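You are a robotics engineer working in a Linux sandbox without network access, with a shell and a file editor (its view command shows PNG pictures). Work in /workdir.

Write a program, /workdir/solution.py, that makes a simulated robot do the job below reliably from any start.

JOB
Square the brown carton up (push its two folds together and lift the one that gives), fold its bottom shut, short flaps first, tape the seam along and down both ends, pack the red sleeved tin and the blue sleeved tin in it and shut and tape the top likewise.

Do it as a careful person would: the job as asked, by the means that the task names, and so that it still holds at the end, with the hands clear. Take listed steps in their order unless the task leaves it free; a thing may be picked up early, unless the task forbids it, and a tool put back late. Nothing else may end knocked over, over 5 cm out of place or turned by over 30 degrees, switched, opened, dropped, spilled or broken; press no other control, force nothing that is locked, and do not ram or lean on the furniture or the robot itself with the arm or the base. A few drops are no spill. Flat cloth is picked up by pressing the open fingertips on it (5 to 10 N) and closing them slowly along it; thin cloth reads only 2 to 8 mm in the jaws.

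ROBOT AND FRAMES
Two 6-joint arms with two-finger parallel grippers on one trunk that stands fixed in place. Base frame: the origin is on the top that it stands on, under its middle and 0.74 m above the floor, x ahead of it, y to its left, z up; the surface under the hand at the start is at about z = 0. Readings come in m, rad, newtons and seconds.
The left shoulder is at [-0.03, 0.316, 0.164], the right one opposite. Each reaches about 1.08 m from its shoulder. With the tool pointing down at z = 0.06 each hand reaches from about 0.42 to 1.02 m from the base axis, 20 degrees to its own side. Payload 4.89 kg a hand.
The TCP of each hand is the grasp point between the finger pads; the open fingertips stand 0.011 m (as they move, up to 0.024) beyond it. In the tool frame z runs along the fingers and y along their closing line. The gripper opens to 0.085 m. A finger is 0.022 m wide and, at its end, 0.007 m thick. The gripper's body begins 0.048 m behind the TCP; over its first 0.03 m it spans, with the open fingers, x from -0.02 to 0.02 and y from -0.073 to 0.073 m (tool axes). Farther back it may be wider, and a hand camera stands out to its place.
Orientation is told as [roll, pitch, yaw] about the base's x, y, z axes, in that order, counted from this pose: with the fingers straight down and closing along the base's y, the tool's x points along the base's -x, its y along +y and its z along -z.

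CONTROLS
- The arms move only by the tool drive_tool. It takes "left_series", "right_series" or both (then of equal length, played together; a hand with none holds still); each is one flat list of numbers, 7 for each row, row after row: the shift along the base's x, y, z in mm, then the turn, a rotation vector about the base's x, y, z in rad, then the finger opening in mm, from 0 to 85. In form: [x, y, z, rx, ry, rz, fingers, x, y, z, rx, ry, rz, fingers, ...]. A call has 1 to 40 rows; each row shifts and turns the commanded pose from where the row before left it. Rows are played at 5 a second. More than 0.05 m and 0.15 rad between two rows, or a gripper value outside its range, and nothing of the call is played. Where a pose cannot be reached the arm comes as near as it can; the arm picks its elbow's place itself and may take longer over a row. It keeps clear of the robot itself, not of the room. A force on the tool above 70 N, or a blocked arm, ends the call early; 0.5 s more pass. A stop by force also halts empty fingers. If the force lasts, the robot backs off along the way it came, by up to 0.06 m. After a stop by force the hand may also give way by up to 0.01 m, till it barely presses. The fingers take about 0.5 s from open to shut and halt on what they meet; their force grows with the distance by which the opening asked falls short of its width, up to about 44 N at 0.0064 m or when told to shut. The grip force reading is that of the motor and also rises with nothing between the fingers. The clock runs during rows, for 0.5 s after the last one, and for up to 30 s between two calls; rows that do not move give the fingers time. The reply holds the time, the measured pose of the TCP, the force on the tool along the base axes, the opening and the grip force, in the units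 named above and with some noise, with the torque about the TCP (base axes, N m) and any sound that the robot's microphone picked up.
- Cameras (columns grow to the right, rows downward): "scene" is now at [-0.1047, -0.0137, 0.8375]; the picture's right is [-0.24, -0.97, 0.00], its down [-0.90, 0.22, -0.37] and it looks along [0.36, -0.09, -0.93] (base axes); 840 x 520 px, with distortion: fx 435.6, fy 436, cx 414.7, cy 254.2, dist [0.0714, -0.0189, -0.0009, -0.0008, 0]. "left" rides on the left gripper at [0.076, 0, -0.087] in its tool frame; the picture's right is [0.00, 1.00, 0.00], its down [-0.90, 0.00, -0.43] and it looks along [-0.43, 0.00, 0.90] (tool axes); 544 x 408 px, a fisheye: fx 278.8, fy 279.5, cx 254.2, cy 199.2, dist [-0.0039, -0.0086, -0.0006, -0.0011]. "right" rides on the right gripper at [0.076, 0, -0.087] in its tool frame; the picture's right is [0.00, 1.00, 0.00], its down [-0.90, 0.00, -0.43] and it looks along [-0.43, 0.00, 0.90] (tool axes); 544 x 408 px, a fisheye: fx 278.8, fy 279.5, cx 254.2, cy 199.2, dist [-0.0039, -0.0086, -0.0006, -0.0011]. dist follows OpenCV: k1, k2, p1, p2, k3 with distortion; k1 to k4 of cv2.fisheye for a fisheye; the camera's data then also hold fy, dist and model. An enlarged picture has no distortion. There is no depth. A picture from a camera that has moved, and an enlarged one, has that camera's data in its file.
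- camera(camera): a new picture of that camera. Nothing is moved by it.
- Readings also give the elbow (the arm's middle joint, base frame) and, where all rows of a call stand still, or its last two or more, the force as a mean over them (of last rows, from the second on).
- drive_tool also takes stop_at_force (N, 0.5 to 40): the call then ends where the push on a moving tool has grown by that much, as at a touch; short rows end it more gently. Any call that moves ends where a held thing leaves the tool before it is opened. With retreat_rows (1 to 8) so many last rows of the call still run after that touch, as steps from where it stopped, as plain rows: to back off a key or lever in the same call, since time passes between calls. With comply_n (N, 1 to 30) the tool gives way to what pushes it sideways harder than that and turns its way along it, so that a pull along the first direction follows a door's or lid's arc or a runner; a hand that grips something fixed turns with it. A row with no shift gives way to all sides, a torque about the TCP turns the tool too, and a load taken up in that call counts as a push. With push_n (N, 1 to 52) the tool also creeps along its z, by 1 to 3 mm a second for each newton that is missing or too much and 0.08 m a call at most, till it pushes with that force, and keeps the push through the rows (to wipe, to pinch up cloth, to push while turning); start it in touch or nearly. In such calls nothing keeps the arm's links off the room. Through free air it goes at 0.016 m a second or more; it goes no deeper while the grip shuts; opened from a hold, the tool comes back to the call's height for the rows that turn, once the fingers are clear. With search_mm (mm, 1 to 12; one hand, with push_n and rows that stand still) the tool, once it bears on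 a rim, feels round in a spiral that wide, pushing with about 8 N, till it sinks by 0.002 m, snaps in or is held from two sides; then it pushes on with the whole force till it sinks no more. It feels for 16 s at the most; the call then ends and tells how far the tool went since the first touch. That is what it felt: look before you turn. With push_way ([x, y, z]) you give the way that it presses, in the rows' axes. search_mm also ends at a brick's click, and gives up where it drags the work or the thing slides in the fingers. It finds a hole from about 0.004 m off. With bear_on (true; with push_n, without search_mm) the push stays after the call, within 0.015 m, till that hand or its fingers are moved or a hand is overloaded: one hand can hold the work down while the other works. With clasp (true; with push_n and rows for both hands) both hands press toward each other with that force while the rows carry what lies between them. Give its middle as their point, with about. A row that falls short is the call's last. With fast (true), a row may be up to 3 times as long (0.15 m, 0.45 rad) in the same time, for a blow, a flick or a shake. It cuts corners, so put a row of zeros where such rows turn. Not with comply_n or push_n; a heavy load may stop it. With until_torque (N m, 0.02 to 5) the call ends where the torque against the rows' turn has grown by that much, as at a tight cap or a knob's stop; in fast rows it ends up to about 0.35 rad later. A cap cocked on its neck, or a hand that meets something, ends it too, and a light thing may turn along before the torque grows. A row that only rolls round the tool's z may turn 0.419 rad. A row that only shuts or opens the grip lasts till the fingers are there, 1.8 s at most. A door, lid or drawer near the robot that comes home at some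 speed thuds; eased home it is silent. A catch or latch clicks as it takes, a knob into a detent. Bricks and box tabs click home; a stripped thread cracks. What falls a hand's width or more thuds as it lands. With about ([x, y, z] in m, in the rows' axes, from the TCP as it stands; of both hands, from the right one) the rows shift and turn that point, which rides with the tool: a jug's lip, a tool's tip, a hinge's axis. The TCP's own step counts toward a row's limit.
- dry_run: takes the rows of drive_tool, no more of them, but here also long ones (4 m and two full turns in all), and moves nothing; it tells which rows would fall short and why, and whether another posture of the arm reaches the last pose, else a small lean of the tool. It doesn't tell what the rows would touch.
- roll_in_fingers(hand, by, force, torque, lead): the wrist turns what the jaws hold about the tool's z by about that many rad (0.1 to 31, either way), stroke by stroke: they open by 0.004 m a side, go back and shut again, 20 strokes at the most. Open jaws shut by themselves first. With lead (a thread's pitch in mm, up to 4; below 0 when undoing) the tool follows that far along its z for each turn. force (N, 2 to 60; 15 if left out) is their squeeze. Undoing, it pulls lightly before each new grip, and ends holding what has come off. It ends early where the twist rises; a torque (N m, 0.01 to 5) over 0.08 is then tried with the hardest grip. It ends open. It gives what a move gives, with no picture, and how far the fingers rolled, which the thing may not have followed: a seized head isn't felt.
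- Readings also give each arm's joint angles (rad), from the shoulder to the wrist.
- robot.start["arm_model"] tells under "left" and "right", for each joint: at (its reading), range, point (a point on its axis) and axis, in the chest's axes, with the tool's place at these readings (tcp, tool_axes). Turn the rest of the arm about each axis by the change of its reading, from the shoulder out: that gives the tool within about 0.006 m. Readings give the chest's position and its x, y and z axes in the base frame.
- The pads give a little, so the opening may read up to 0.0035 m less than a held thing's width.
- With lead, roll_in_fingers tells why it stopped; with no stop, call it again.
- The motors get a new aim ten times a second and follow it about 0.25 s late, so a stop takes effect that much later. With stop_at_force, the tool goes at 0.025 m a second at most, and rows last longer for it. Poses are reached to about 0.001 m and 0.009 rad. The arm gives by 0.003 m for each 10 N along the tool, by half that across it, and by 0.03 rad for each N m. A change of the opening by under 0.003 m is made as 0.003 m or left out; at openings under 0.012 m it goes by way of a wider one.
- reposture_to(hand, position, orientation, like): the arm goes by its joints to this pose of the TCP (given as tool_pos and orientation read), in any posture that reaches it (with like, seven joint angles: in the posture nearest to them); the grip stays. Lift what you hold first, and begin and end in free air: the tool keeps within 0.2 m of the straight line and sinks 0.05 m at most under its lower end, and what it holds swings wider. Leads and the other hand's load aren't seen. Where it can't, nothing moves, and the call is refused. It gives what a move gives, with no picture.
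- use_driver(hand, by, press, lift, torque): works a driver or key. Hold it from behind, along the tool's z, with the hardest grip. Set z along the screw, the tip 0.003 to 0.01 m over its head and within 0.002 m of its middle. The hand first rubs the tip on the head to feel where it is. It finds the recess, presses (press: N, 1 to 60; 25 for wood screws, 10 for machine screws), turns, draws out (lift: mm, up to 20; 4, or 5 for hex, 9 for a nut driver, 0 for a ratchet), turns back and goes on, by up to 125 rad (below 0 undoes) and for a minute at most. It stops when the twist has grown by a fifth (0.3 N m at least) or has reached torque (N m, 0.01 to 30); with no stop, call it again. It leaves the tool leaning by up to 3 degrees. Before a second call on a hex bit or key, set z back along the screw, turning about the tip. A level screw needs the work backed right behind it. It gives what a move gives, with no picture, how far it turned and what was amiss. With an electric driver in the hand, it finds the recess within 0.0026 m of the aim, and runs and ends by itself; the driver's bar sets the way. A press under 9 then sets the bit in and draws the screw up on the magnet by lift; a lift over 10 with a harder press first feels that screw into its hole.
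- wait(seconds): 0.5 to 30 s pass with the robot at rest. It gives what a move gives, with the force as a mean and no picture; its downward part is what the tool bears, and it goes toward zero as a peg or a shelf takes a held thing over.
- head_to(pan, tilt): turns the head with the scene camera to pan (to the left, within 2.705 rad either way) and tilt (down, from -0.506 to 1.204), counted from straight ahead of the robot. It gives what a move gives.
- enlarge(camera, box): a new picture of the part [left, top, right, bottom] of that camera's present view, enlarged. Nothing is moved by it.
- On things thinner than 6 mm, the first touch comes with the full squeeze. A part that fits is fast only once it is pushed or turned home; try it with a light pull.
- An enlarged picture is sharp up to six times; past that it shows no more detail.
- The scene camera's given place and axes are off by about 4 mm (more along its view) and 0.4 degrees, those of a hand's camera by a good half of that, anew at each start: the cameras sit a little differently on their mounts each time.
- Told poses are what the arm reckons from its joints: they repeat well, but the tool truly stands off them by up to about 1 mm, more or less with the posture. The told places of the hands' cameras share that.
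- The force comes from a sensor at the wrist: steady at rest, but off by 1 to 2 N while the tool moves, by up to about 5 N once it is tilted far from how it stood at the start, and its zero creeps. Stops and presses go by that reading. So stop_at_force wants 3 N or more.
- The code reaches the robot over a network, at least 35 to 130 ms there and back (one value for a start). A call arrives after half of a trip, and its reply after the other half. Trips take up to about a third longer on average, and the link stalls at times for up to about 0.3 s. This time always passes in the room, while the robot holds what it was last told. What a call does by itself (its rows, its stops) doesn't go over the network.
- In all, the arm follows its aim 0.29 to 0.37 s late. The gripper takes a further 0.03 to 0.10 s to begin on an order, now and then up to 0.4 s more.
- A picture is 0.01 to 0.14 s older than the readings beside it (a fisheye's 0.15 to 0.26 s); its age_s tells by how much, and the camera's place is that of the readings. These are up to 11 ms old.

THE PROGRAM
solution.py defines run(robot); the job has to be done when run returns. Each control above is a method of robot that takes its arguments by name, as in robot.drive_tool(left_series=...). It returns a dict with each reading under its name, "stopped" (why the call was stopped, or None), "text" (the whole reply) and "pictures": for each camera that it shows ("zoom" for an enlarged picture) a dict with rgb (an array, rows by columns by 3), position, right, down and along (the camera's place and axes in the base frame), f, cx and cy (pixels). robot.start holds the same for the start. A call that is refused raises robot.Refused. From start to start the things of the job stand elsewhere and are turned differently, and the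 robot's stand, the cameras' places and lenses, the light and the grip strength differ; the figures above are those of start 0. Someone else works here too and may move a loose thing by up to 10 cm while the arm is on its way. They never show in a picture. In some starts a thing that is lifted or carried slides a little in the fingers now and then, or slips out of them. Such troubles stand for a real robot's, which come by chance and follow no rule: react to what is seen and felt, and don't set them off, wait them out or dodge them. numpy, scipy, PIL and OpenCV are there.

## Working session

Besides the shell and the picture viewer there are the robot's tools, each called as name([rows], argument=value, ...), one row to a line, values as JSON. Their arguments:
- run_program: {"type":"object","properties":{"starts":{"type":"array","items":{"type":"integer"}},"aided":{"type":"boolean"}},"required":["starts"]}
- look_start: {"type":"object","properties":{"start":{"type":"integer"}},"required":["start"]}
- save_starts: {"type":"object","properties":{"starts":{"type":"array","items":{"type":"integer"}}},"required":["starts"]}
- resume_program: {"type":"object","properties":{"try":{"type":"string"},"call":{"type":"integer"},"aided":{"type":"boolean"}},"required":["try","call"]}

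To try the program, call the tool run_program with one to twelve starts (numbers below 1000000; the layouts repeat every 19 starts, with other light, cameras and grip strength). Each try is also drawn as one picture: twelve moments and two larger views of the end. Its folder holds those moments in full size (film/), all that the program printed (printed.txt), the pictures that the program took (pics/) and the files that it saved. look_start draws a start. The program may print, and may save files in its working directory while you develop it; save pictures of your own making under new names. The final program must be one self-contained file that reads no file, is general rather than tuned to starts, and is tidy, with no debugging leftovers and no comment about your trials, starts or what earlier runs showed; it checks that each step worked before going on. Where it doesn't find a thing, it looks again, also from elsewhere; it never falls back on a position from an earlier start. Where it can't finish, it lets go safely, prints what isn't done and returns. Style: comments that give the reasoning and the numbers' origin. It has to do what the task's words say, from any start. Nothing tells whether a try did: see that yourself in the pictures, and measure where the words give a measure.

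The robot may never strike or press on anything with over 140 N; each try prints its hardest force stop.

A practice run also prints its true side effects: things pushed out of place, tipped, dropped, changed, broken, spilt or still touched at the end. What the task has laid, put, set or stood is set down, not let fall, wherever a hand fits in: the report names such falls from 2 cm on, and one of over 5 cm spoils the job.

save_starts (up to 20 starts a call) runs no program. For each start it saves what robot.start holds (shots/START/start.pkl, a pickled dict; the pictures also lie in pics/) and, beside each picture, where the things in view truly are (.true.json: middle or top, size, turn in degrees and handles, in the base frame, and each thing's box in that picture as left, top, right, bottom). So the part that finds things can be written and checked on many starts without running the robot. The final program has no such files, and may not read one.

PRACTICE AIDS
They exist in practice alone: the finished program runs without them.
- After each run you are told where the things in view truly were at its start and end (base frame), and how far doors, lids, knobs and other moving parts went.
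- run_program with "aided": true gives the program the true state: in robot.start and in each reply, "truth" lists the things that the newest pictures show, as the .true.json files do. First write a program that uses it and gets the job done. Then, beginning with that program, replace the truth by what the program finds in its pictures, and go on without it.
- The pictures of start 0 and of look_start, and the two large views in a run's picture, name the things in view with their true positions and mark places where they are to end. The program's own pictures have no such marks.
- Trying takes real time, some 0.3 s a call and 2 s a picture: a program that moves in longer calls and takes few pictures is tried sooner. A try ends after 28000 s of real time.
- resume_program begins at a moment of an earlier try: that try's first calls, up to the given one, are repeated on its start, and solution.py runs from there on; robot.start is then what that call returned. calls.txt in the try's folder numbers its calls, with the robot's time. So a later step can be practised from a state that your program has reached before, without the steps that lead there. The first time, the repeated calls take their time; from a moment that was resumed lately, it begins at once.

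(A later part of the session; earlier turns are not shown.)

```bash
cd /workdir; W=200 dev/l.sh 044
```

```text
STEP 9 long flaps real 0
104 fold_long_flaps:1576/_play:1784 t=269 |l p[296,113,225] F[-2.7,0.7,0.4] M[-0.01,-0.23,0.16] w30.0
    left 1:2 bb=-0 bw=93 fb=-0 ft=0 lb=66 lt=0 lw=87 rb=65 rw=87 [([0.288, -0.002, 0.171], -136.0)]
106 fold_long_flaps:1577/grip:461 t=270 |l p[296,113,225] F[-3.1,0.6,0.5] M[0.01,-0.28,0.19] w12.0
107 fold_long_flaps:1578/grip:461 t=272 |l p[296,113,225] F[-3.0,0.5,0.6] M[-0.03,-0.3,0.11] w3.6
108 fold_long_flaps:1579 t=274 |r p[309,-25,227] F[-0.2,-0.3,0.2] M[0.04,-0.01,0.01] w85.2
109 fold_long_flaps:1580/_play:1784 t=276 |r p[310,-25,184] F[-0.4,-0.2,3.4] M[0.02,-0.07,0.04] w85.6
    right 1:2 bb=-0 bt=0 bw=93 fb=0 ft=0 lb=92 lt=0 lw=87 rb=92 rt=-0 rw=87 [([0.288, -0.002, 0.171], -136.0)]
111 fold_long_flaps:1581/_play:1784 t=279 |l p[319,89,214] F[-5.9,2.3,2.4] M[-0.08,-0.5,-0.19] w3.6
    left 2:-3 bb=-0 bt=1 bw=93 fb=41 ft=0 lb=93 lt=0 lw=87 rb=93 rt=-0 rw=87 [([0.289, -0.003, 0.172], -136.0)]
113 fold_long_flaps:1582/_play:1784 t=281 |r p[309,-26,292] F[-0.3,-0.1,-0.8] M[0.02,-0.05,0.0] w85.2
    right 0:1 bb=-0 bt=1 bw=93 fb=41 ft=0 lb=88 lt=0 lw=87 rb=83 rw=87 [([0.29, -0.004, 0.172], -135.0)]
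116 fold_long_flaps:1586/_play:1784 t=286 |r p[373,-88,239] F[0.6,0.4,0.6] M[-0.09,0.05,0.11] w0.0
    right 1:2 bb=-0 bt=1 bw=93 fb=41 ft=0 lb=88 lt=0 lw=87 rb=83 rw=87 [([0.29, -0.004, 0.172], -135.0)]
118 fold_long_flaps:1587/_play:1784 t=292 |r p[306,-22,208] F[2.3,-1.6,5.0] M[-0.18,-0.03,0.09] w0.0
    right 2:-3 bb=86 bt=1 bw=91 fb=42 ft=0 lb=89 lt=0 lw=89 rb=90 rt=-0 rw=89 [([0.286, -0.002, 0.171], -137.0)]
120 fold_long_flaps:1588/press:472 t=294 |r p[306,-22,206] F[2.4,-1.0,5.4] M[-0.19,-0.05,0.1] w0.0
121 fold_long_flaps:1588/press:472 t=296 |r p[306,-22,205] F[2.4,-0.8,5.7] M[-0.17,-0.04,0.13] w0.0
122 fold_long_flaps:1588/press:472 t=297 |r p[306,-22,204] F[1.5,-1.5,10.3] M[-0.16,-0.01,0.12] w0.0
123 fold_long_flaps:1590/_play:1784 t=299 |l p[305,104,223] F[-3.8,2.3,0.7] M[-0.22,0.19,-0.18] w3.6
    left -3:-1 bb=90 bt=2 bw=91 fb=15 ft=0 lb=90 lt=0 lw=89 rb=90 rt=-0 rw=89 [([0.286, -0.002, 0.171], -137.0)]
125 fold_long_flaps:1591/grip:461 t=301 |l p[304,104,224] F[-3.9,0.8,0.5] M[0.0,-0.33,0.21] w20.0
126 fold_long_flaps:1592/_play:1784 t=302 |l p[345,133,258] F[-3.1,0.3,0.3] M[0.01,-0.26,0.1] w20.0
    left -1:None bb=90 bt=1 bw=91 fb=17 ft=0 lb=90 lt=0 lw=89 rb=90 rt=-0 rw=89 [([0.285, -0.001, 0.171], -137.0)]
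129 fold_long_flaps:1586/_play:1784 t=308 |l p[204,79,241] F[-0.6,2.0,0.9] M[-0.15,-0.02,-0.06] w0.0
    left 1:2 bb=90 bt=1 bw=91 fb=17 ft=1 lb=90 lt=0 lw=89 rb=90 rt=-0 rw=89 [([0.285, -0.001, 0.171], -137.0)]
131 fold_long_flaps:1587/_play:1784 t=314 |l p[267,16,204] F[-1.0,2.5,4.0] M[-0.19,0.03,-0.1] w0.0
    left 2:-3 bb=90 bt=2 bw=91 fb=86 ft=-0 lb=90 lt=0 lw=89 rb=90 rt=-0 rw=89 [([0.286, -0.002, 0.171], -137.0)]
133 fold_long_flaps:1588/press:472 t=316 |l p[267,16,203] F[-1.1,2.6,4.3] M[-0.21,0.04,-0.11] w0.0
134 fold_long_flaps:1588/press:472 t=317 |l p[267,16,200] F[-1.4,2.0,4.0] M[-0.21,-0.02,-0.07] w0.0
135 fold_long_flaps:1588/press:472 t=319 |l p[267,16,200] F[-2.2,2.9,6.7] M[-0.25,-0.08,-0.06] w0.0
136 fold_long_flaps:1588/press:472 t=320 |l p[267,16,200] F[-2.5,3.1,8.8] M[-0.22,-0.08,-0.06] w0.0
137 fold_long_flaps:1593/_play:1784 t=323 |r p[340,-55,299] F[0.1,0.6,-0.2] M[-0.09,0.06,0.08] w0.0 |l p[237,46,300] F[-0.2,1.5,0.1] M[-0.15,-0.01,-0.08] w0.0
    right -3:None bb=53 bt=2 bw=91 fb=51 ft=0 lb=88 lt=0 lw=89 rb=88 rt=-0 rw=89 [([0.286, -0.002, 0.171], -137.0)]
```

```bash
cd /workdir; python - <<'E'
s=open('src/e_job.py').read()
s=s.replace("product((55, 65), (1, -1)):   # leant","product((62, 55, 70), (1, -1)):   # leant").replace("(*sweep(0, 42, 7), 28, 14)","(*sweep(0, 48, 8), 32, 18)").replace("(-20, *sweep(-5, 90, 10), 60, 30)","(-20, *sweep(-5, 93, 10), 60, 30)")
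s=s.replace("grip = pose(X * (roller()[2] - over)) @ grip   # the hand sits that much nearer the nose than it meant to","grip = pose(X * (over - roller()[2])) @ grip   # the hand sits that much nearer the nose than it meant to")
open('src/e_job.py','w').write(s)
s=open('dev/spy.py').read()
s=s.replace("        print('done')","        _pickle.dump((k+1,SPY.n,_state(job)),open('state%02d.pkl'%(k+1),'wb')); print('done')")
open('dev/spy.py','w').write(s)
E
cat > /tmp/x.py <<'E'
def _flaps(tag):
    r=SPY.enlarge(camera='scene',box=[300,120,520,300]); T={t['name']:t for t in r['truth']}
    log('   ',tag,' '.join('%s=%.0f'%(''.join(w[0] for w in k.split()[2:4]),t['now']) for k,t in sorted(T.items()) if 'now' in t and 'carton' in k),[(t['top'],t['yaw']) for k,t in T.items() if k=='brown carton inside'],[t for k,t in T.items() if 'tape' in k and 'gun' not in k])
_d=Cell.drive
def _drive(s,paths,*x,**k):
    _d(s,paths,*x,**k)
    f=[f for f in _tb.extract_stack() if f.name in('tape','press','travel','fold_back')]
    if len(f)==1 and f[0].name=='tape' and len(s.left.load) and s.left in paths:
        j=SPY.job; log('      roller',np.round(apply(inverse(j.box.ground())@s.left.tool@inverse(j.taping_grip),ROLLER)*1000,1),'F',np.round(j.box.ground()[:3,:3].T@s.left.force,1)); _flaps('')
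Cell.drive=_drive
E
python dev/build.py dev 042 9 last=11 /tmp/x.py
```

```text
resume 042_start16 call 99
```

resume_program(try="042_start16", call=99, aided=true)

```text
start 16: the program ran to its end; ended at 454 s after 99 calls; force stops 0; side effects: none; picture: runs/045_start16/film.png
truly, at the start (base frame, m): brown carton middle [0.25, -0.112, 0.002], turned -103.0 degrees; red sleeved tin middle [0.162, 0.115, 0.021], turned -26.0 degrees; brown carton inside top [0.207, -0.102, 0.079], turned -103.0 degrees; blue sleeved tin middle [0.388, 0.12, 0.021], turned 171.0 degrees; round pie tin middle [0.62, 0.28, 0.023], turned -90.0 degrees; round pie tin middle [0.615, 0.155, 0.023], turned -90.0 degrees; leaflet middle [0.593, -0.146, 0.133], turned -92.0 degrees; end handle middle [0.425, 0.257, 0.009], turned -90.0 degrees; end handle middle [0.425, 0.332, 0.009], turned -90.0 degrees; tack pin middle [0.324, 0.3, 0.025], turned -90.0 degrees; thumb nut middle [0.324, 0.245, 0.018], turned -90.0 degrees; tack pin middle [0.324, 0.345, 0.025], turned -90.0 degrees; tack pin middle [0.281, 0.3, 0.025], turned -90.0 degrees; thumb nut middle [0.281, 0.245, 0.018], turned -90.0 degrees; tack pin middle [0.281, 0.345, 0.025], turned -90.0 degrees; tack pin middle [0.238, 0.3, 0.025], turned -90.0 degrees
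truly, at the end (base frame, m): brown carton middle [0.23, 0.054, 0.127], turned -136.0 degrees; red sleeved tin middle [0.157, 0.14, 0.021], turned -90.0 degrees; brown carton inside top [0.283, -0.002, 0.171], turned -136.0 degrees; blue sleeved tin middle [0.432, 0.13, 0.021], turned -135.0 degrees
truly, parts that move: brown carton right bottom flap turns from 90 (shut) to 0 (open) degrees: 64.7 at the start, 64.7 to 91.9 on the way, 90 at the end; brown carton left bottom flap turns from 90 (shut) to 0 (open) degrees: 66.5 at the start, 66.5 to 92.5 on the way, 90 at the end; brown carton back bottom flap turns from 90 (shut) to 0 (open) degrees: -0.4 at the start, -0.4 to 90.3 on the way, 90.3 at the end; brown carton front bottom flap turns from 90 (shut) to 0 (open) degrees: -0.3 at the start, -0.3 to 90.3 on the way, 90.3 at the end; brown carton left wall turns from 90 (shut) to 0 (open) degrees: 87.4 at the start, 87.2 to 89.1 on the way, 89 at the end; brown carton right wall turns from 90 (shut) to 0 (open) degrees: 87.4 at the start, 87.2 to 89.1 on the way, 89 at the end; brown carton back wall turns from 90 (shut) to 0 (open) degrees: 92.6 at the start, 90.9 to 92.8 on the way, 91 at the end; brown carton left top flap turns from 90 (shut) to 0 (open) degrees: 0.2 at the start, 0.2 to 0.2 on the way, 0.2 at the end
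done
steps 9@100 10@126 real 198
```

```bash
cd /workdir; W=200 dev/l.sh 045 10 10; ls runs/045*/pics | tail -3
```

```text
STEP 10 tape the bottom real 59
129 hand_picture:948/wait:464 t=334 |l p[417,-282,99] F[-1.6,0.8,0.9] M[0.0,-0.22,0.07] w49.6 |r p[290,-385,502] F[-0.9,-0.7,0.1] M[0.14,-0.12,0.05] w0.0
130 loose_thing:1004/hand_picture:952 t=334 camera left
131 pick:1417/_drive:1784 t=335 |l p[408,-296,74] F[-1.3,1.9,0.5] M[-0.17,-0.14,0.11] w49.6
132 pick:1418/_drive:1784 t=338 |l p[395,-319,32] F[-2.0,1.7,1.0] M[-0.09,-0.26,0.15] w49.6
133 grip:461/_drive:1784 t=340 |l p[395,-319,32] F[-1.8,1.5,1.2] M[-0.26,-0.26,0.18] w22.0
134 pick:1423/_drive:1784 t=341 |l p[395,-318,81] F[-1.2,0.8,-3.5] M[0.32,-0.25,0.04] w22.0
      roller [-349.5 -319.    78.2] F [-0.3  1.4 -3.5]
     bb=53 bt=2 bw=91 lb=88 lt=0 lw=89 rb=88 rt=-0 rw=89 [([0.286, -0.002, 0.171], -137.0)] []
138 hold_down:1624/_drive:1784 t=356 |r p[326,33,204] F[-1.7,0.2,7.7] M[-0.06,-0.08,0.01] w65.2
139 press:472/_drive:1784 t=358 |r p[326,33,202] F[-2.6,0.2,9.3] M[-0.03,-0.07,0.0] w65.2
140 press:472/_drive:1784 t=359 |r p[326,33,200] F[-1.4,1.0,9.5] M[0.04,-0.07,-0.08] w65.6
141 press:472/_drive:1784 t=361 |r p[326,33,198] F[-3.1,-1.1,12.1] M[-0.12,-0.09,-0.06] w65.6
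142 press:472/_drive:1784 t=362 |r p[326,33,198] F[-3.5,-1.6,15.4] M[-0.18,-0.11,-0.06] w66.0
143 tape:1631/_drive:1784 t=364 |l p[192,-95,312] F[-4.1,0.8,-4.1] M[-0.43,0.16,-0.02] w22.0
      roller [-118.8    0.3  109. ] F [-2.3  3.5 -4.1]
     bb=90 bt=2 bw=91 fb=90 ft=0 lb=90 lt=0 lw=89 rb=90 rt=-0 rw=89 [([0.286, -0.002, 0.171], -137.0)] []
145 press:472/_drive:1784 t=366 |l p[194,-92,312] F[-5.6,0.8,-4.2] M[-0.64,0.28,-0.03] w22.0
146 tape:1634/_drive:1784 t=369 |l p[198,-90,377] F[-5.5,-1.6,-4.4] M[-0.69,0.61,-0.04] w22.4 H:rip,rip
      roller [-114.8    0.6  174. ] F [-5.   2.8 -4.4]
     bb=90 bt=2 bw=91 fb=90 ft=0 lb=90 lt=0 lw=89 rb=90 rt=-0 rw=89 [([0.286, -0.002, 0.171], -137.0)] []
148 tape:1635/_drive:1784 t=372 |l p[208,-78,398] F[-2.0,2.2,-3.7] M[-0.06,-0.2,0.03] w22.0 H:rip
      roller [-92.4   0.2 195.4] F [ 0.1  3.  -3.7]
     bb=90 bt=2 bw=91 fb=90 ft=0 lb=90 lt=0 lw=89 rb=90 rt=-0 rw=89 [([0.286, -0.002, 0.171], -137.0)] []
150 press:472/_drive:1784 t=374 |l p[209,-79,395] F[-1.6,1.9,-4.5] M[-0.09,-0.22,0.03] w22.0
151 press:472/_drive:1784 t=375 |l p[209,-79,394] F[-1.6,2.5,-2.0] M[-0.1,-0.19,-0.05] w22.0
152 press:472/_drive:1784 t=377 |l p[209,-79,394] F[-2.1,2.1,4.0] M[-0.03,-0.19,-0.01] w22.0
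153 tape:1638/_drive:1784 t=379 |l p[239,-48,394] F[-2.6,2.0,0.3] M[-0.21,-0.19,0.04] w22.0 H:rip
      roller [-67.4   1.  191. ] F [-0.4  3.3  0.3]
     bb=90 bt=2 bw=91 fb=90 ft=0 lb=90 lt=0 lw=89 rb=90 rt=-0 rw=89 [([0.285, -0.002, 0.171], -137.0)] []
155 tape:1639/_drive:1784 t=381 |r p[325,33,241] F[-1.2,0.4,-0.4] M[-0.04,-0.06,0.05] w64.4 STOP stopped in row 3 (right hand): the held thing left the tool; the commanded pose is now the
156 _drive:1784/_drive:1784 t=382 |r p[326,33,270] F[-0.9,0.3,-0.4] M[-0.04,-0.02,0.04] w64.4
158 tape:1641/_drive:1784 t=397 |l p[407,119,363] F[-3.7,1.6,3.9] M[-0.68,0.34,0.31] w22.0 H:rip,rip,rip,rip
      roller [ 63.6   0.9 190.4] F [-1.5  3.7  3.9]
     bb=90 bt=2 bw=91 fb=90 ft=0 lb=90 lt=0 lw=89 rb=90 rw=89 [([0.285, -0.002, 0.171], -137.0)] []
161 hold_down:1624/_drive:1784 t=402 |r p[232,-59,202] F[0.5,0.3,1.4] M[-0.18,0.08,0.05] w64.4
162 press:472/_drive:1784 t=404 |r p[231,-59,199] F[0.3,0.0,6.6] M[-0.18,0.1,0.05] w64.4
163 press:472/_drive:1784 t=406 |r p[231,-58,199] F[0.3,0.1,12.0] M[-0.18,0.05,0.03] w65.2
164 press:472/_drive:1784 t=407 |r p[231,-58,198] F[0.4,-0.2,16.4] M[-0.18,0.07,0.03] w65.6
165 tape:1645/_drive:1784 t=414 |l p[464,178,319] F[-2.9,2.6,-3.5] M[0.17,-0.31,0.24] w22.0 H:rip,rip
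      roller [120.8   0.3 164.8] F [-0.2  3.9 -3.5]
     bb=90 bt=1 bw=91 fb=90 ft=0 lb=90 lt=0 lw=89 rb=90 rt=-0 rw=89 [([0.285, -0.002, 0.171], -137.0)] []
167 press:472/_drive:1784 t=415 |l p[461,174,319] F[-3.4,2.9,-4.2] M[0.09,-0.34,0.29] w22.0
168 press:472/_drive:1784 t=417 |l p[458,171,320] F[-0.7,4.7,-4.3] M[0.24,-0.62,0.17] w22.0
169 press:472/_drive:1784 t=418 |l p[458,170,320] F[0.5,5.3,-4.2] M[0.34,-0.63,0.03] w22.0
170 tape:1649/_drive:1784 t=421 |l p[458,171,267] F[-1.5,4.4,-3.4] M[0.36,-0.56,0.25] w22.0
      roller [113.    1.  110.8] F [ 2.1  4.2 -3.4]
     bb=90 bt=1 bw=91 fb=90 ft=0 lb=90 lt=0 lw=89 rb=90 rt=-0 rw=89 [([0.285, -0.002, 0.171], -137.0)] []
172 tape:1652/_drive:1784 t=423 |l p[446,159,280] F[0.6,5.9,-2.4] M[0.18,-0.49,0.08] w22.0
      roller [113.1   1.  111.6] F [ 4.6  3.7 -2.4]
     bb=90 bt=1 bw=91 fb=90 ft=0 lb=90 lt=0 lw=89 rb=90 rt=-0 rw=89 [([0.285, -0.002, 0.171], -137.0)] []
174 tape:1652/_drive:1784 t=424 |l p[442,155,285] F[3.7,8.8,-0.6] M[0.29,-0.63,0.0] w22.0
      roller [115.    1.7 112.1] F [ 8.8  3.6 -0.6]
     bb=90 bt=1 bw=91 fb=90 ft=0 lb=90 lt=0 lw=89 rb=90 rt=-0 rw=89 [([0.285, -0.002, 0.171], -137.0)] []
176 tape:1652/_drive:1784 t=425 |l p[438,151,289] F[4.7,9.2,-0.2] M[0.42,-0.78,-0.01] w22.4
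      roller [115.7   1.  112. ] F [ 9.8  3.2 -0.2]
     bb=90 bt=1 bw=91 fb=90 ft=0 lb=90 lt=0 lw=89 rb=90 rt=-0 rw=89 [([0.284, -0.002, 0.171], -136.0)] []
178 tape:1652/_drive:1784 t=426 |l p[435,147,294] F[7.7,11.8,3.6] M[0.49,-0.7,-0.06] w22.4
      roller [117.3  -0.1 112.4] F [13.8  2.9  3.6]
     bb=90 bt=1 bw=91 fb=90 ft=0 lb=90 lt=0 lw=89 rb=90 rt=-0 rw=89 [([0.284, -0.002, 0.171], -136.0)] []
180 tape:1652/_drive:1784 t=428 |l p[431,143,298] F[7.9,13.1,6.5] M[0.49,-0.83,0.13] w22.4
      roller [118.6  -0.6 113.4] F [14.8  3.7  6.5]
     bb=90 bt=1 bw=91 fb=90 ft=0 lb=90 lt=0 lw=89 rb=90 rt=-0 rw=89 [([0.284, -0.002, 0.171], -136.0)] []
182 tape:1652/_drive:1784 t=429 |l p[426,139,302] F[9.7,12.6,7.6] M[0.29,-1.03,0.28] w22.8
      roller [119.7  -1.1 114.3] F [15.8  2.1  7.6]
     bb=90 bt=1 bw=91 fb=90 ft=0 lb=90 lt=0 lw=89 rb=90 rt=-0 rw=89 [([0.283, -0.002, 0.171], -136.0)] []
184 tape:1655/_drive:1784 t=430 |l p[449,161,294] F[-3.1,2.5,-4.6] M[-0.04,-0.39,0.23] w22.4
      roller [146.5   0.2 108.2] F [-0.4  4.  -4.6]
     bb=90 bt=1 bw=91 fb=90 ft=0 lb=90 lt=0 lw=89 rb=90 rt=-0 rw=89 [([0.283, -0.002, 0.171], -136.0)] []
186 tape:1656/_drive:1784 t=432 |r p[231,-58,242] F[0.4,0.3,0.9] M[-0.07,0.04,0.05] w64.4 STOP stopped in row 3 (right hand): the held thing left the tool; the commanded pose is now the
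187 _drive:1784/_drive:1784 t=433 |r p[232,-59,270] F[0.4,0.3,0.9] M[-0.13,0.04,0.05] w64.4
190 put:1433/_drive:1784 t=443 |l p[394,-319,52] F[-1.3,0.7,-2.8] M[0.38,-0.29,0.03] w22.0
      roller [-350.1 -319.6   48.9] F [-0.4  1.4 -2.8]
     bb=90 bt=1 bw=91 fb=90 lb=90 lt=0 rb=90 rt=-0 rw=89 [([0.283, -0.002, 0.171], -136.0)] []
192 put:1434/_drive:1784 t=445 |l p[394,-319,32] F[-1.5,0.7,-3.3] M[0.33,-0.29,0.08] w22.0
      roller [-350.1 -320.1   28.7] F [-0.6  1.6 -3.3]
     bb=90 bt=1 bw=91 fb=90 lb=90 lt=0 rb=90 rt=-0 rw=89 [([0.283, -0.002, 0.171], -136.0)] []
194 grip:461/_drive:1784 t=447 |l p[394,-319,32] F[-0.9,1.1,0.2] M[-0.08,-0.12,0.04] w50.4
      roller [-350.1 -320.1   28.7] F [0.1 1.4 0.2]
     bb=90 bt=1 bw=91 fb=90 lb=90 lt=0 rb=90 rt=-0 rw=89 [([0.283, -0.002, 0.171], -136.0)] []
196 put:1438/_drive:1784 t=448 |l p[416,-282,100] F[-1.8,1.6,0.0] M[-0.18,-0.22,0.11] w50.4
  flaps  [('brown carton', [[0.23, 0.054, 0.127], -136.0, 90]), ('red sleeved tin', [[0.157, 0.14, 0.021], -90.0, 0]), ('brown carton inside', [[0.283, -0.002, 0.171], -136.0]), ('blue sleeved tin', [
  box [ 0.2835 -0.0014  0.127 ] thought [ 0.2874 -0.0034  0.125 ] turned -1.0
237_zoom.png
240_zoom.json
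240_zoom.png
```

```bash
cd /workdir; python - <<'E'
import sys; sys.path.insert(0,'dev')
from see import *
L=shots('runs/045_start16'); print([(l['call'],f[-12:]) for l,D,f in L])
sheet([D['rgb'] for l,D,f in L if l['call'] in(166,171,185,197)]+[L[-1][1]['rgb']],3,520)
E
grep -n "^17[0-9]\|^16[5-9]" runs/045*/calls.txt | cut -c1-200
```

```text
[(100, '32_scene.png'), (130, '167_left.png'), (135, '172_zoom.png'), (144, '182_zoom.png'), (147, '185_zoom.png'), (149, '188_zoom.png'), (154, '193_zoom.png'), (159, '199_zoom.png'), (166, '206_zoom.png'), (171, '212_zoom.png'), (173, '214_zoom.png'), (175, '216_zoom.png'), (177, '218_zoom.png'), (179, '220_zoom.png'), (181, '222_zoom.png'), (183, '224_zoom.png'), (185, '226_zoom.png'), (191, '233_zoom.png'), (193, '235_zoom.png'), (195, '237_zoom.png'), (198, '240_zoom.png')]
165:165 413.5 s drive_tool
166:166 413.5 s enlarge
167:167 415.2 s drive_tool
168:168 416.9 s drive_tool
169:169 418.4 s drive_tool
170:170 421.3 s drive_tool
171:171 421.4 s enlarge
172:172 423.1 s drive_tool
173:173 423.1 s enlarge
174:174 424.2 s drive_tool
175:175 424.3 s enlarge
176:176 425.3 s drive_tool
177:177 425.4 s enlarge
178:178 426.5 s drive_tool
179:179 426.5 s enlarge
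```

View /workdir/v/a.png

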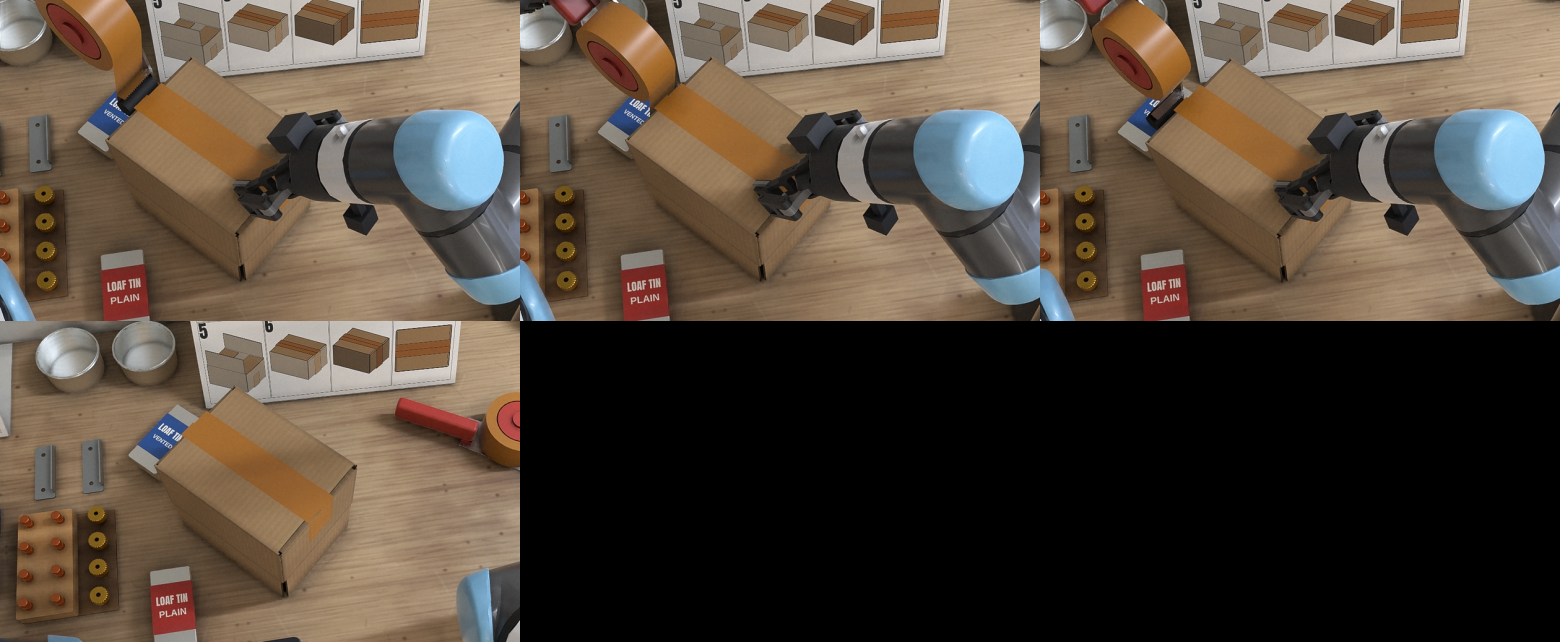

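```bash
cd /workdir; python - <<'E'
s=open('dev/spy.py').read()
s=s.replace('''            r=getattr(s.robot,name)(**kw); s.n+=1; s.t=r.get('time',s.t)
''','''            debug=kw.pop('debug',False)
            if s.n+1 in REPLAY:
                was,r=REPLAY[s.n+1]; assert was==name,(s.n+1,was,name)
            else: r=getattr(s.robot,name)(**kw)
            s.n+=1; s.t=r.get('time',s.t)
            keep={k:v for k,v in r.items() if k!='pictures' or (name in('camera','enlarge') and not debug and globals().get('KEEP',True))}
            with open('replies.pkl','ab') as g: _pickle.dump((s.n,name,keep),g)
            if 'left_tool_pos' in r: s.last={k:v for k,v in r.items() if k!='pictures'}
''')
s=s.replace("class Spy:","REPLAY={}\nclass Spy:")
s=s.replace("s.t=0; s.new={}\n","s.t=0; s.new={}; s.last={k:v for k,v in robot.start.items() if k!='pictures'}\n",1)
s=s.replace("job.eyes.pan,[(a.aim","job.eyes.pan,SPY.last,job.eyes.overview and {**job.eyes.overview.__dict__,'image':np.zeros((520,840,1),'u1'),'blurred':{}},[(a.aim")
s=s.replace('''        if 'left_tool_pos' not in robot.start: robot.start=robot.wait(seconds=0.5)
        job=dev_job(robot); first,SPY.n,(d,job.cell.blocks,job.cell.clutter,job.eyes.mount,job.eyes.pan,arms)=_pickle.loads(zlib.decompress(base64.b64decode(STATE))); job.__dict__.update(d)
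''','''        first,n,(d,blocks,clutter,mount,pan,*more,arms)=_pickle.loads(zlib.decompress(base64.b64decode(STATE)))
        REPLAY.update(_pickle.loads(zlib.decompress(base64.b64decode(REPLIES))))
        if more: robot.start=more[0]
        job=dev_job(robot); SPY.n,job.cell.blocks,job.cell.clutter,job.eyes.mount,job.eyes.pan=n,blocks,clutter,mount,pan; job.__dict__.update(d)
''')
s=s.replace('''        job.eyes.overview=Picture(SPY.camera(camera='scene')['pictures']['scene'],NO_LOAD)
''','''        if more: job.eyes.overview=Picture.__new__(Picture); job.eyes.overview.__dict__.update(more[1])
        else: job.eyes.overview=Picture(SPY.camera(camera='scene')['pictures']['scene'],NO_LOAD)
''')
s=s.replace("        try: SPY.camera(camera='scene')","        try: SPY.camera(camera='scene',debug=True)")
s=s.replace("def dev_job(robot):",'''def flaps(tag='',box=[300,120,520,300]):
    r=SPY.enlarge(camera='scene',box=box,debug=True); T={t['name']:t for t in r['truth']}
    log('   ',tag,' '.join('%s=%.0f'%(''.join(w[0] for w in k.split()[2:4]),t['now']) for k,t in sorted(T.items()) if 'now' in t and 'carton' in k),[(t['top'],t['yaw']) for k,t in T.items() if k=='brown carton inside'])
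def dev_job(robot):''')
open('dev/spy.py','w').write(s)
s=open('dev/build.py').read()
s=s.replace("    a=[x for x in a if '=' not in x","    upto=[int(x[5:]) for x in a if x.startswith('call=')]\n    a=[x for x in a if '=' not in x")
s=s.replace("        import io; print('resume',os.path.basename(run),'call',U(io.BytesIO(b)).load()[1])",'''        import io; n=U(io.BytesIO(b)).load()[1]; rep={}
        if upto:
            g=open(run+'/replies.pkl','rb')
            while True:
                try: k,name,r=pickle.load(g)
                except EOFError: break
                if n<k<=upto[0]: rep[k]=(name,r)
        src+='REPLIES=%r\\n'%base64.b64encode(zlib.compress(pickle.dumps(rep))).decode()
        print('resume',os.path.basename(run),'call',(upto or [n])[0])''')
open('dev/build.py','w').write(s)
E
cat > /tmp/x.py <<'E'
def _peek(job,end=1):
    g=job.box.ground(); c=job.cell
    for lean in(45,35,55):
        for cam in(1,-1):
            t=g@pose([end*0.2,0,job.box.top()+0.04],leaning(end*X,lean,cam*end*X))
            try: c.travel(job.left,t,OPEN); c.wait(0.5); SPY.camera(camera='left',debug=True); return
            except Trouble as e: log(e)
_d=Cell.drive
def _drive(s,paths,*x,**k):
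    f=[f for f in _tb.extract_stack() if f.name in('tape','press','travel','fold_back','pick','put')]
    if len(f)==1 and f[0].name=='tape' and len(s.left.load) and s.left in paths:
        j=SPY.job
        for p in paths[s.left]:
            _d(s,{s.left:[p]},*x,**k); log('      roller',np.round(apply(inverse(j.box.ground())@s.left.tool@inverse(j.taping_grip),ROLLER)*1000,1),'F',np.round(j.box.ground()[:3,:3].T@s.left.force,1))
    else: _d(s,paths,*x,**k)
Cell.drive=_drive
_t=Job.tape
def _tape(s): _t(s); _peek(s)
Job.tape=_tape
E
python dev/build.py dev 045 10 last=11 /tmp/x.py; grep -n "corner\|\.115\|\.117" runs/033*/solution.py | tail -5; tail -30 runs/033*/printed.txt | cut -c1-200
```

```text
resume 045_start16 call 126
279:GUNB=np.array([[0.141,-0.05,z,0.0135] for z in(0.012,0.029,0.046)]+[[0.115,-0.035,z,0.02] for z in(0.018,0.04)]+[[0.085,-0.025,0.029,0.034]]+
347:    for a,z in((0.1,0.186),(0.108,0.186),(0.115,0.181),(0.117,0.172),(0.114,0.166),(0.111,0.162),(0.110,0.14),(0.110,0.12)):
hold t=475 |l p[286,61,200] F[-0.1,1.6,14.9] M[-0.43,0.14,0.02] w50.8
free a=20.3 z=199.9 t=477 |r p[278,-138,383] F[0.9,-0.9,-3.6] M[-0.33,-0.03,-0.05] w22.0
e a=84.7 z=191.3 t=483 |r p[272,-252,341] F[0.9,-0.6,2.3] M[0.64,0.08,0.06] w22.0 {heard: rip,rip,rip}
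0.100 0.186 a=95.7 z=190.9 t=484 |r p[272,-262,341] F[1.8,-0.5,1.5] M[0.49,0.02,0.02] w22.0
0.108 0.186 a=108.0 z=186.7 t=486 |r p[272,-270,340] F[1.4,-1.2,-3.5] M[-0.38,0.01,-0.03] w22.0
0.115 0.181 a=114.4 z=181.6 t=487 |r p[271,-277,335] F[1.5,-0.8,-3.3] M[-0.41,-0.02,0.01] w22.0
0.117 0.172 a=116.3 z=172.5 t=488 |r p[272,-279,326] F[1.3,-2.1,-3.9] M[-0.33,0.03,-0.15] w22.0
0.114 0.166 a=115.5 z=165.4 t=490 |r p[272,-276,320] F[1.5,-4.4,-3.3] M[-0.71,0.09,-0.07] w22.0
0.111 0.162 a=114.4 z=160.2 t=491 |r p[272,-274,316] F[1.0,-5.4,-3.1] M[-0.92,0.04,-0.07] w22.0 {heard: rip}
0.110 0.140 a=114.2 z=138.8 t=493 |r p[272,-274,295] F[1.1,-6.4,-2.8] M[-0.94,0.02,-0.12] w22.0 {heard: rip}
0.110 0.120 a=114.2 z=117.8 t=496 |r p[272,-274,274] F[0.6,-5.7,-3.1] M[-0.94,0.03,-0.12] w22.0
 bb=90 bt=1 bw=90 fb=90 ft=0 lb=90 lt=-0 lw=90 rb=90 rt=-0 rw=90 [[0.205, -0.024, 0.127], -93.0, 90]
ph44 a=113.6 z=118.4 t=497 |r p[273,-257,287] F[1.1,-6.0,-3.8] M[-0.95,-0.01,-0.25] w22.0
ph38 a=116.3 z=119.5 t=498 |r p[274,-240,299] F[1.0,-11.9,-1.0] M[-1.04,0.14,-0.19] w22.0 {heard: snap}
ph32 a=120.5 z=121.3 t=500 |r p[275,-223,311] F[0.2,-17.8,8.0] M[-1.45,0.08,-0.17] w22.4
ph26 a=123.7 z=124.1 t=501 |r p[276,-204,321] F[-1.0,-23.2,18.7] M[-1.65,0.21,-0.09] w22.7
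 bb=90 bt=1 bw=90 fb=90 ft=0 lb=90 lt=-0 lw=90 rb=90 rt=-0 rw=90 [[0.206, -0.022, 0.126], -93.0, 90]
away a=158.8 z=120.8 t=504 |r p[272,-248,315] F[0.7,0.0,-4.2] M[-0.3,0.03,-0.01] w22.0
 bb=90 bt=1 bw=90 fb=90 ft=0 lb=90 lt=-0 lw=90 rb=90 rt=-0 rw=90 [[0.206, -0.022, 0.126], -93.0, 90]
```

resume_program(try="045_start16", call=126, aided=true)

```text
start 16: the program ran to its end; ended at 465 s after 67 calls; force stops 0; side effects: none; picture: runs/046_start16/film.png
truly, at the start (base frame, m): brown carton middle [0.25, -0.112, 0.002], turned -103.0 degrees; red sleeved tin middle [0.162, 0.115, 0.021], turned -26.0 degrees; brown carton inside top [0.207, -0.102, 0.079], turned -103.0 degrees; blue sleeved tin middle [0.388, 0.12, 0.021], turned 171.0 degrees; round pie tin middle [0.62, 0.28, 0.023], turned -90.0 degrees; round pie tin middle [0.615, 0.155, 0.023], turned -90.0 degrees; leaflet middle [0.593, -0.146, 0.133], turned -92.0 degrees; end handle middle [0.425, 0.257, 0.009], turned -90.0 degrees; end handle middle [0.425, 0.332, 0.009], turned -90.0 degrees; tack pin middle [0.324, 0.3, 0.025], turned -90.0 degrees; thumb nut middle [0.324, 0.245, 0.018], turned -90.0 degrees; tack pin middle [0.324, 0.345, 0.025], turned -90.0 degrees; tack pin middle [0.281, 0.3, 0.025], turned -90.0 degrees; thumb nut middle [0.281, 0.245, 0.018], turned -90.0 degrees; tack pin middle [0.281, 0.345, 0.025], turned -90.0 degrees; tack pin middle [0.238, 0.3, 0.025], turned -90.0 degrees
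truly, at the end (base frame, m): brown carton middle [0.229, 0.054, 0.127], turned -136.0 degrees; red sleeved tin middle [0.157, 0.14, 0.021], turned -90.0 degrees; brown carton inside top [0.283, -0.001, 0.171], turned -136.0 degrees; blue sleeved tin middle [0.432, 0.13, 0.021], turned -135.0 degrees; brown carton left wall middle [0.355, 0.068, 0.127], turned to 89.0 degrees (shut 90.0, open 0.0); brown carton left bottom flap middle [0.327, 0.042, 0.173], turned to 90.0 degrees (shut 90.0, open 0.0); brown carton left top flap middle [0.355, 0.068, 0.042], turned to 0.2 degrees (shut 90.0, open 0.0); brown carton front bottom flap middle [0.256, 0.026, 0.177], turned to 90.3 degrees (shut 90.0, open 0.0); brown carton back bottom flap middle [0.308, -0.031, 0.177], turned to 90.3 degrees (shut 90.0, open 0.0); brown carton back wall middle [0.334, -0.059, 0.127], turned to 91.0 degrees (shut 90.0, open 0.0); end handle middle [0.425, 0.257, 0.009], turned -90.0 degrees; thumb nut middle [0.324, 0.245, 0.018], turned -90.0 degrees; tack pin middle [0.324, 0.3, 0.025], turned -90.0 degrees; thumb nut middle [0.281, 0.245, 0.018], turned -90.0 degrees; brown carton right bottom flap middle [0.236, -0.047, 0.173], turned to 90.0 degrees (shut 90.0, open 0.0); round pie tin middle [0.615, 0.155, 0.023], turned -90.0 degrees
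truly, parts that move: brown carton right bottom flap turns from 90 (shut) to 0 (open) degrees: 64.7 at the start, 64.7 to 91.9 on the way, 90 at the end; brown carton left bottom flap turns from 90 (shut) to 0 (open) degrees: 66.5 at the start, 66.5 to 92.5 on the way, 90 at the end; brown carton back bottom flap turns from 90 (shut) to 0 (open) degrees: -0.4 at the start, -0.4 to 90.3 on the way, 90.3 at the end; brown carton front bottom flap turns from 90 (shut) to 0 (open) degrees: -0.3 at the start, -0.3 to 90.3 on the way, 90.3 at the end; brown carton left wall turns from 90 (shut) to 0 (open) degrees: 87.4 at the start, 87.2 to 89 on the way, 89 at the end; brown carton right wall turns from 90 (shut) to 0 (open) degrees: 87.4 at the start, 87.2 to 89 on the way, 89 at the end; brown carton back wall turns from 90 (shut) to 0 (open) degrees: 92.6 at the start, 91 to 92.8 on the way, 91 at the end; brown carton left top flap turns from 90 (shut) to 0 (open) degrees: 0.2 at the start, 0.2 to 0.2 on the way, 0.2 at the end
done
steps 10@127 real 119
```

```bash
cd /workdir; W=170 dev/l.sh 046 10 10 | sed 's/_drive:[0-9]*//; s/ M\[[^]]*\]//' | awk '/roller/{printf " => %s",$0; next}{printf "\n%s",$0}' | sed 's/  */ /g' | tail -52; ls runs/046*/pics | tail -2; cp $(ls runs/046*/pics/*left.png | tail -1) v/a.png
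```

```text
135 pick:1423/ t=341 |l p[395,-319,82] F[-1.9,0.5,-4.5] w22.0
138 hold_down:1624/ t=356 |r p[325,33,206] F[-2.0,-0.3,8.3] w66.0
139 press:472/ t=358 |r p[326,33,203] F[-1.5,0.0,8.4] w64.8
140 press:472/ t=359 |r p[326,33,201] F[-1.2,1.1,8.9] w65.2
141 press:472/ t=361 |r p[325,33,200] F[-0.8,-0.2,9.2] w65.2
142 press:472/ t=362 |r p[326,33,199] F[-2.9,-1.5,14.8] w65.6
143 tape:1631/ t=364 |l p[192,-95,312] F[-3.0,0.9,-3.8] w22.0 => roller [-118.7 0.6 109.2] F [-1.5 2.8 -3.8]
144 press:472/ t=365 |l p[194,-93,312] F[-5.0,0.2,-4.2] w22.0
145 tape:1634/ t=369 |l p[197,-90,377] F[-5.8,-0.6,-5.0] w22.0 H:rip,rip => roller [-114.7 1.1 174. ] F [-4.5 3.7 -5. ]
146 tape:1635/ t=371 |l p[199,-88,398] F[-2.0,2.3,-4.7] w22.0 H:rip => roller [-107.1 1. 194.7] F [ 0.2 3. -4.7]
147 tape:1635/ t=372 |l p[208,-79,398] F[-1.8,1.9,-3.6] w22.0 => roller [-94.7 1.1 195. ] F [ 0.1 2.6 -3.6]
148 press:472/ t=374 |l p[208,-79,396] F[-1.8,2.1,-4.1] w22.0
149 press:472/ t=375 |l p[208,-79,394] F[-0.9,2.5,-0.8] w22.0
150 press:472/ t=377 |l p[208,-78,394] F[-1.2,2.3,3.2] w22.0
151 tape:1638/ t=379 |l p[238,-48,394] F[-2.2,2.4,0.5] w22.0 H:rip => roller [-68.6 1.1 190.7] F [0.1 3.3 0.5]
152 tape:1639/ t=381 |r p[325,33,242] F[-1.2,0.5,-0.6] w64.4 STOP stopped in row 3 (right hand): the held thing left the tool; the commande
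153 /_drive:1807 t=382 |r p[325,33,270] F[-0.9,0.2,-0.1] w64.4
155 tape:1641/ t=391 |l p[265,-21,393] F[-2.4,1.7,-1.2] w22.0 => roller [-46.9 1.7 190.8] F [-0.5 2.9 -1.2]
156 tape:1641/ t=392 |l p[290,3,391] F[-2.6,2.9,1.7] w22.0 H:rip => roller [-29.3 1. 190.7] F [0.2 3.9 1.7]
157 tape:1641/ t=394 |l p[313,27,388] F[-2.4,2.2,1.2] w22.0 H:rip => roller [-10. 0.8 190.9] F [-0.1 3.3 1.2]
158 tape:1641/ t=396 |l p[337,51,384] F[-2.4,2.3,2.5] w22.0 H:rip => roller [ 8.9 0.9 190.9] F [-0.1 3.3 2.5]
159 tape:1641/ t=398 |l p[360,74,378] F[-3.2,2.0,3.0] w22.0 H:rip => roller [ 25.9 1.6 190.7] F [-0.8 3.7 3. ]
160 tape:1641/ t=399 |l p[383,97,371] F[-3.6,1.8,3.7] w22.0 H:rip => roller [ 44. 1.6 190.5] F [-1.3 3.8 3.7]
161 tape:1641/ t=401 |l p[405,119,363] F[-4.0,2.6,3.6] w22.0 H:rip => roller [ 62.5 0.9 190.3] F [-1. 4.7 3.6]
163 hold_down:1624/ t=406 |r p[232,-59,202] F[0.2,0.1,1.7] w64.4
164 press:472/ t=408 |r p[233,-59,199] F[-0.3,0.2,7.8] w64.4
165 press:472/ t=410 |r p[233,-59,199] F[-0.6,-0.2,13.9] w65.2
166 press:472/ t=411 |r p[233,-59,199] F[-1.0,-0.3,16.3] w65.6
167 tape:1645/ t=415 |l p[452,166,341] F[-3.2,3.1,2.7] w22.0 H:rip,rip => roller [100.9 0.6 189. ] F [-0.1 4.5 2.7]
168 tape:1645/ t=416 |l p[457,171,342] F[-3.4,2.5,-4.9] w22.0 => roller [112.1 1.2 186.5] F [-0.6 4.2 -4.9]
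169 tape:1645/ t=418 |l p[463,176,336] F[-3.3,2.7,-4.1] w22.0 => roller [119.6 0.4 181.1] F [-0.4 4.2 -4.1]
170 tape:1645/ t=419 |l p[464,177,319] F[-3.5,3.3,-4.7] w22.0 => roller [119.4 0.1 164.7] F [-0.1 4.8 -4.7]
171 press:472/ t=421 |l p[459,173,319] F[-1.2,3.9,-4.2] w22.0
172 press:472/ t=423 |l p[457,171,319] F[-0.1,4.6,-3.9] w22.0
173 press:472/ t=424 |l p[456,170,319] F[0.9,6.1,-3.7] w22.4 H:rip
174 tape:1649/ t=427 |l p[457,170,266] F[-0.2,4.5,-4.0] w22.4 H:rip => roller [112. 0.4 110.1] F [ 3. 3.3 -4. ]
175 tape:1652/ t=429 |l p[445,159,280] F[2.2,6.8,-2.7] w22.4 => roller [112.7 1.5 111.3] F [ 6.4 3.3 -2.7]
176 tape:1652/ t=430 |l p[441,154,285] F[4.2,8.5,1.3] w22.4 => roller [112.9 1.6 111.5] F [9. 3. 1.3]
177 tape:1652/ t=431 |l p[437,151,289] F[6.3,11.4,2.4] w22.4 => roller [114.9 1.4 111.8] F [12.5 3.6 2.4]
178 tape:1652/ t=432 |l p[433,147,294] F[8.2,13.0,5.3] w22.4 => roller [115.9 0.7 113.1] F [15. 3.4 5.3]
179 tape:1652/ t=433 |l p[429,143,297] F[10.6,14.0,8.0] w22.8 => roller [117.1 0.6 113.3] F [17.4 2.4 8. ]
180 tape:1652/ t=434 |l p[424,139,302] F[11.6,14.8,10.3] w23.2 => roller [118.5 -1.3 113.9] F [18.7 2.3 10.3]
181 tape:1655/ t=436 |l p[448,160,294] F[-2.8,3.3,-4.1] w22.4 => roller [144.4 0.7 108.7] F [ 0.4 4.3 -4.1]
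182 tape:1656/ t=438 |r p[232,-59,269] F[0.1,0.3,0.7] w64.4
185 put:1433/ t=448 |l p[394,-319,51] F[-0.7,1.4,-3.3] w22.0
186 put:1434/ t=450 |l p[394,-319,32] F[-1.6,0.3,-1.7] w22.0
187 grip:461/ t=451 |l p[394,-319,32] F[-1.3,0.9,1.8] w50.4
188 put:1438/ t=453 |l p[416,-281,100] F[-1.5,1.1,0.4] w50.4
 flaps [('brown carton', [[0.229, 0.054, 0.127], -136.0, 90]), ('red sleeved tin', [[0.157, 0.14, 0.021], -90.0, 0]), ('brown carton inside', [[0.283, -0.001, 0.171], -
 box [ 0.2825 -0.0014 0.127 ] thought [ 0.2874 -0.0034 0.125 ] turned -1.0
192 _peek:1798/wait:464 t=465 |l p[427,138,219] F[-2.2,1.0,1.3] w85.2 |r p[290,-385,502] F[-0.8,-0.8,0.8] M[0.22,-0.1,0.06] w64.4
193 _tape:1810/_peek:1798 t=465 camera left237_left.json
237_left.png
```

View /workdir/v/a.png

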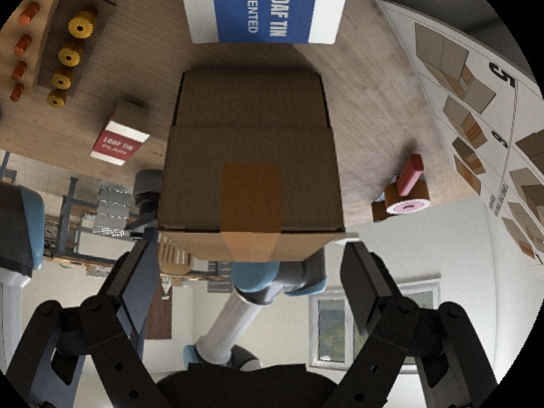

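```bash
cd /workdir; python - <<'E'
import sys; sys.path.insert(0,'dev')
from see import *
g=open('runs/046_start16/replies.pkl','rb'); R={}
while True:
    try: k,n,r=pickle.load(g); R[k]=r
    except EOFError: break
print(R[174]['text']); print([ (k,R[k].get('heard')) for k in range(170,190)])
print([t['name'] for t in R[193]['truth']])
l,D,f=shots('runs/046_start16')[-1]; pic=picture_of(l,D)
G=S.on_table(0.2825,-0.0012,44)
ys,zs=np.meshgrid(np.arange(-0.09,0.09,0.0005),np.arange(0.2,0.0,-0.0005))
P=S.apply(G,np.stack([0*ys+0.104,ys,zs],-1).reshape(-1,3)); u=pic.project(P).reshape(*ys.shape,2)
im=cv2.remap(D['rgb'],u,None,cv2.INTER_LINEAR); im=np.clip(im*2.0,0,255).astype('u1')
for z in(0.179,0.159,0.139,0.119,0.099): cv2.line(im,(0,int((0.2-z)/0.0005)),(30,int((0.2-z)/0.0005)),(0,255,0))
sheet([im],1,500)
E
```

```text
time: 427.0
left_tool_pos: [0.4568, 0.1704, 0.2661]
left_orientation: [-1.129, -0.583, 0.073]
left_wrist_force: [-0.2, 4.5, -4.0]
left_wrist_torque: [0.32, -0.66, 0.17]
left_grip_width: 0.0224
left_grip_force: 30.5
left_joint angles: [-0.314, -0.304, 0.0, 2.471, 2.199, 0.365, -0.595]
left_elbow: [-0.059, 0.3739, 0.57]
right_tool_pos: [0.2328, -0.059, 0.1986]
right_orientation: [0.0, -0.709, 0.785]
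right_wrist_force: [-0.8, -0.8, 16.4]
right_wrist_torque: [-0.16, -0.03, 0.05]
right_grip_width: 0.0656
right_grip_force: 4.1
right_joint angles: [0.782, -0.408, 0.0, 2.628, 2.929, 1.569, -0.002]
right_elbow: [-0.065, -0.5341, 0.5539]
left joints allow a turn about the tool's z of: [2.443, -3.665]
chest position: [0.0001, -0.0002, 0.1638]
chest axes: [[1.0, 0.0, 0.0001], [0.0, 1.0, 0.0], [-0.0001, 0.0, 1.0]]
head pan, tilt: [-0.15, 1.199]
heard: rip
[(170, None), (171, None), (172, None), (173, 'rip'), (174, 'rip'), (175, None), (176, None), (177, None), (178, None), (179, None), (180, None), (181, None), (182, None), (183, None), (184, 'snap'), (185, None), (186, None), (187, None), (188, None), (189, None)]
['brown carton', 'red sleeved tin', 'brown carton inside', 'blue sleeved tin', 'brown carton left wall', 'brown carton left bottom flap', 'brown carton left top flap', 'brown carton front bottom flap', 'brown carton back bottom flap', 'brown carton back wall', 'end handle', 'thumb nut', 'tack pin', 'thumb nut', 'brown carton right bottom flap', 'round pie tin']
```

View /workdir/v/a.png

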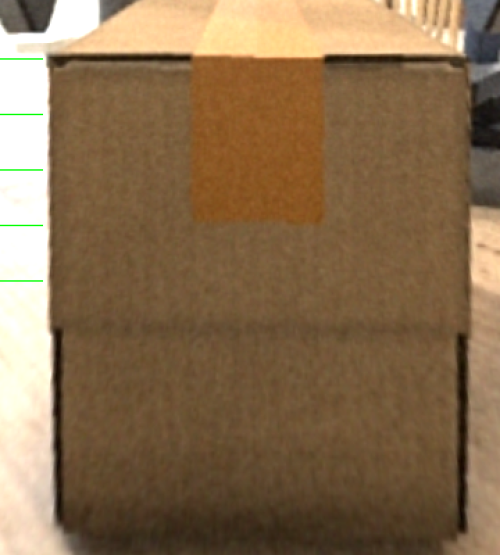

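```bash
cd /workdir; grep -n "snap" runs/04[56]*/log.txt | cut -c1-220; grep -l snap runs/*/printed.txt; sed -n 340,362p runs/033*/solution.py; ls runs/001*/pics runs/002*/pics 2>/dev/null | head -30; ls v
```

```text
runs/045_start16/log.txt:122:189 travel:506/_drive:1784 t=442 |l p[394,-320,82] F[-1.3,1.3,-3.6] M[0.24,-0.25,0.08] w22.0 H:snap
runs/046_start16/log.txt:83:184 travel:506/_drive:1807 t=447 |l p[394,-320,82] F[-1.1,0.7,-3.2] M[0.34,-0.27,0.03] w22.0 H:snap
runs/033_start1/printed.txt
        G=b.pose('right')@inv(g); p=ap(G,ROLLER)-c; b.rep('%s a=%.1f z=%.1f'%(t,p@s*1000,p[2]*1000),['right'])
    b.go(right=W(0.0,0.27,25))
    H=lambda z: hold(c-s*0.085+Z*z,87,40,1,50)
    b.go(left=H(0.26),gl=50); b.go(left=H(0.171),step=0.008); b.rep('hold',['left'])
    b.go(right=W(0.02,0.2,35),step=0.015); rp('free')
    b.go(right=W(0.02,0.186,35),step=0.005)
    b.go(right=W(0.09,0.185,50),step=0.008); rp('e')
    for a,z in((0.1,0.186),(0.108,0.186),(0.115,0.181),(0.117,0.172),(0.114,0.166),(0.111,0.162),(0.110,0.14),(0.110,0.12)):
        b.go(right=W(a,z,50),step=0.003); rp('%.3f %.3f'%(a,z))
    b.zoom(c+Z*0.18,0.15); b.carton()
    for ph in(44,38,32,26):
        b.go(right=W(0.110,0.12,ph),turn=0.04); rp('ph%d'%ph)
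    b.zoom(c+Z*0.18,0.15); b.carton()
    b.go(right=W(0.16,0.12,26),step=0.008); rp('away'); b.zoom(c+Z*0.18,0.15); b.carton()
runs/002_start1/pics:
000_left.json
000_left.png
000_right.json
000_right.png
000_scene.json
000_scene.png
001_zoom.json
001_zoom.png
002_zoom.json
002_zoom.png
003_zoom.json
003_zoom.png
006_zoom.json
006_zoom.png
007_zoom.json
007_zoom.png
008_zoom.json
008_zoom.png
011_right.json
011_right.png
a.png
m0.png
m1.png
m2.png
m3.png
```

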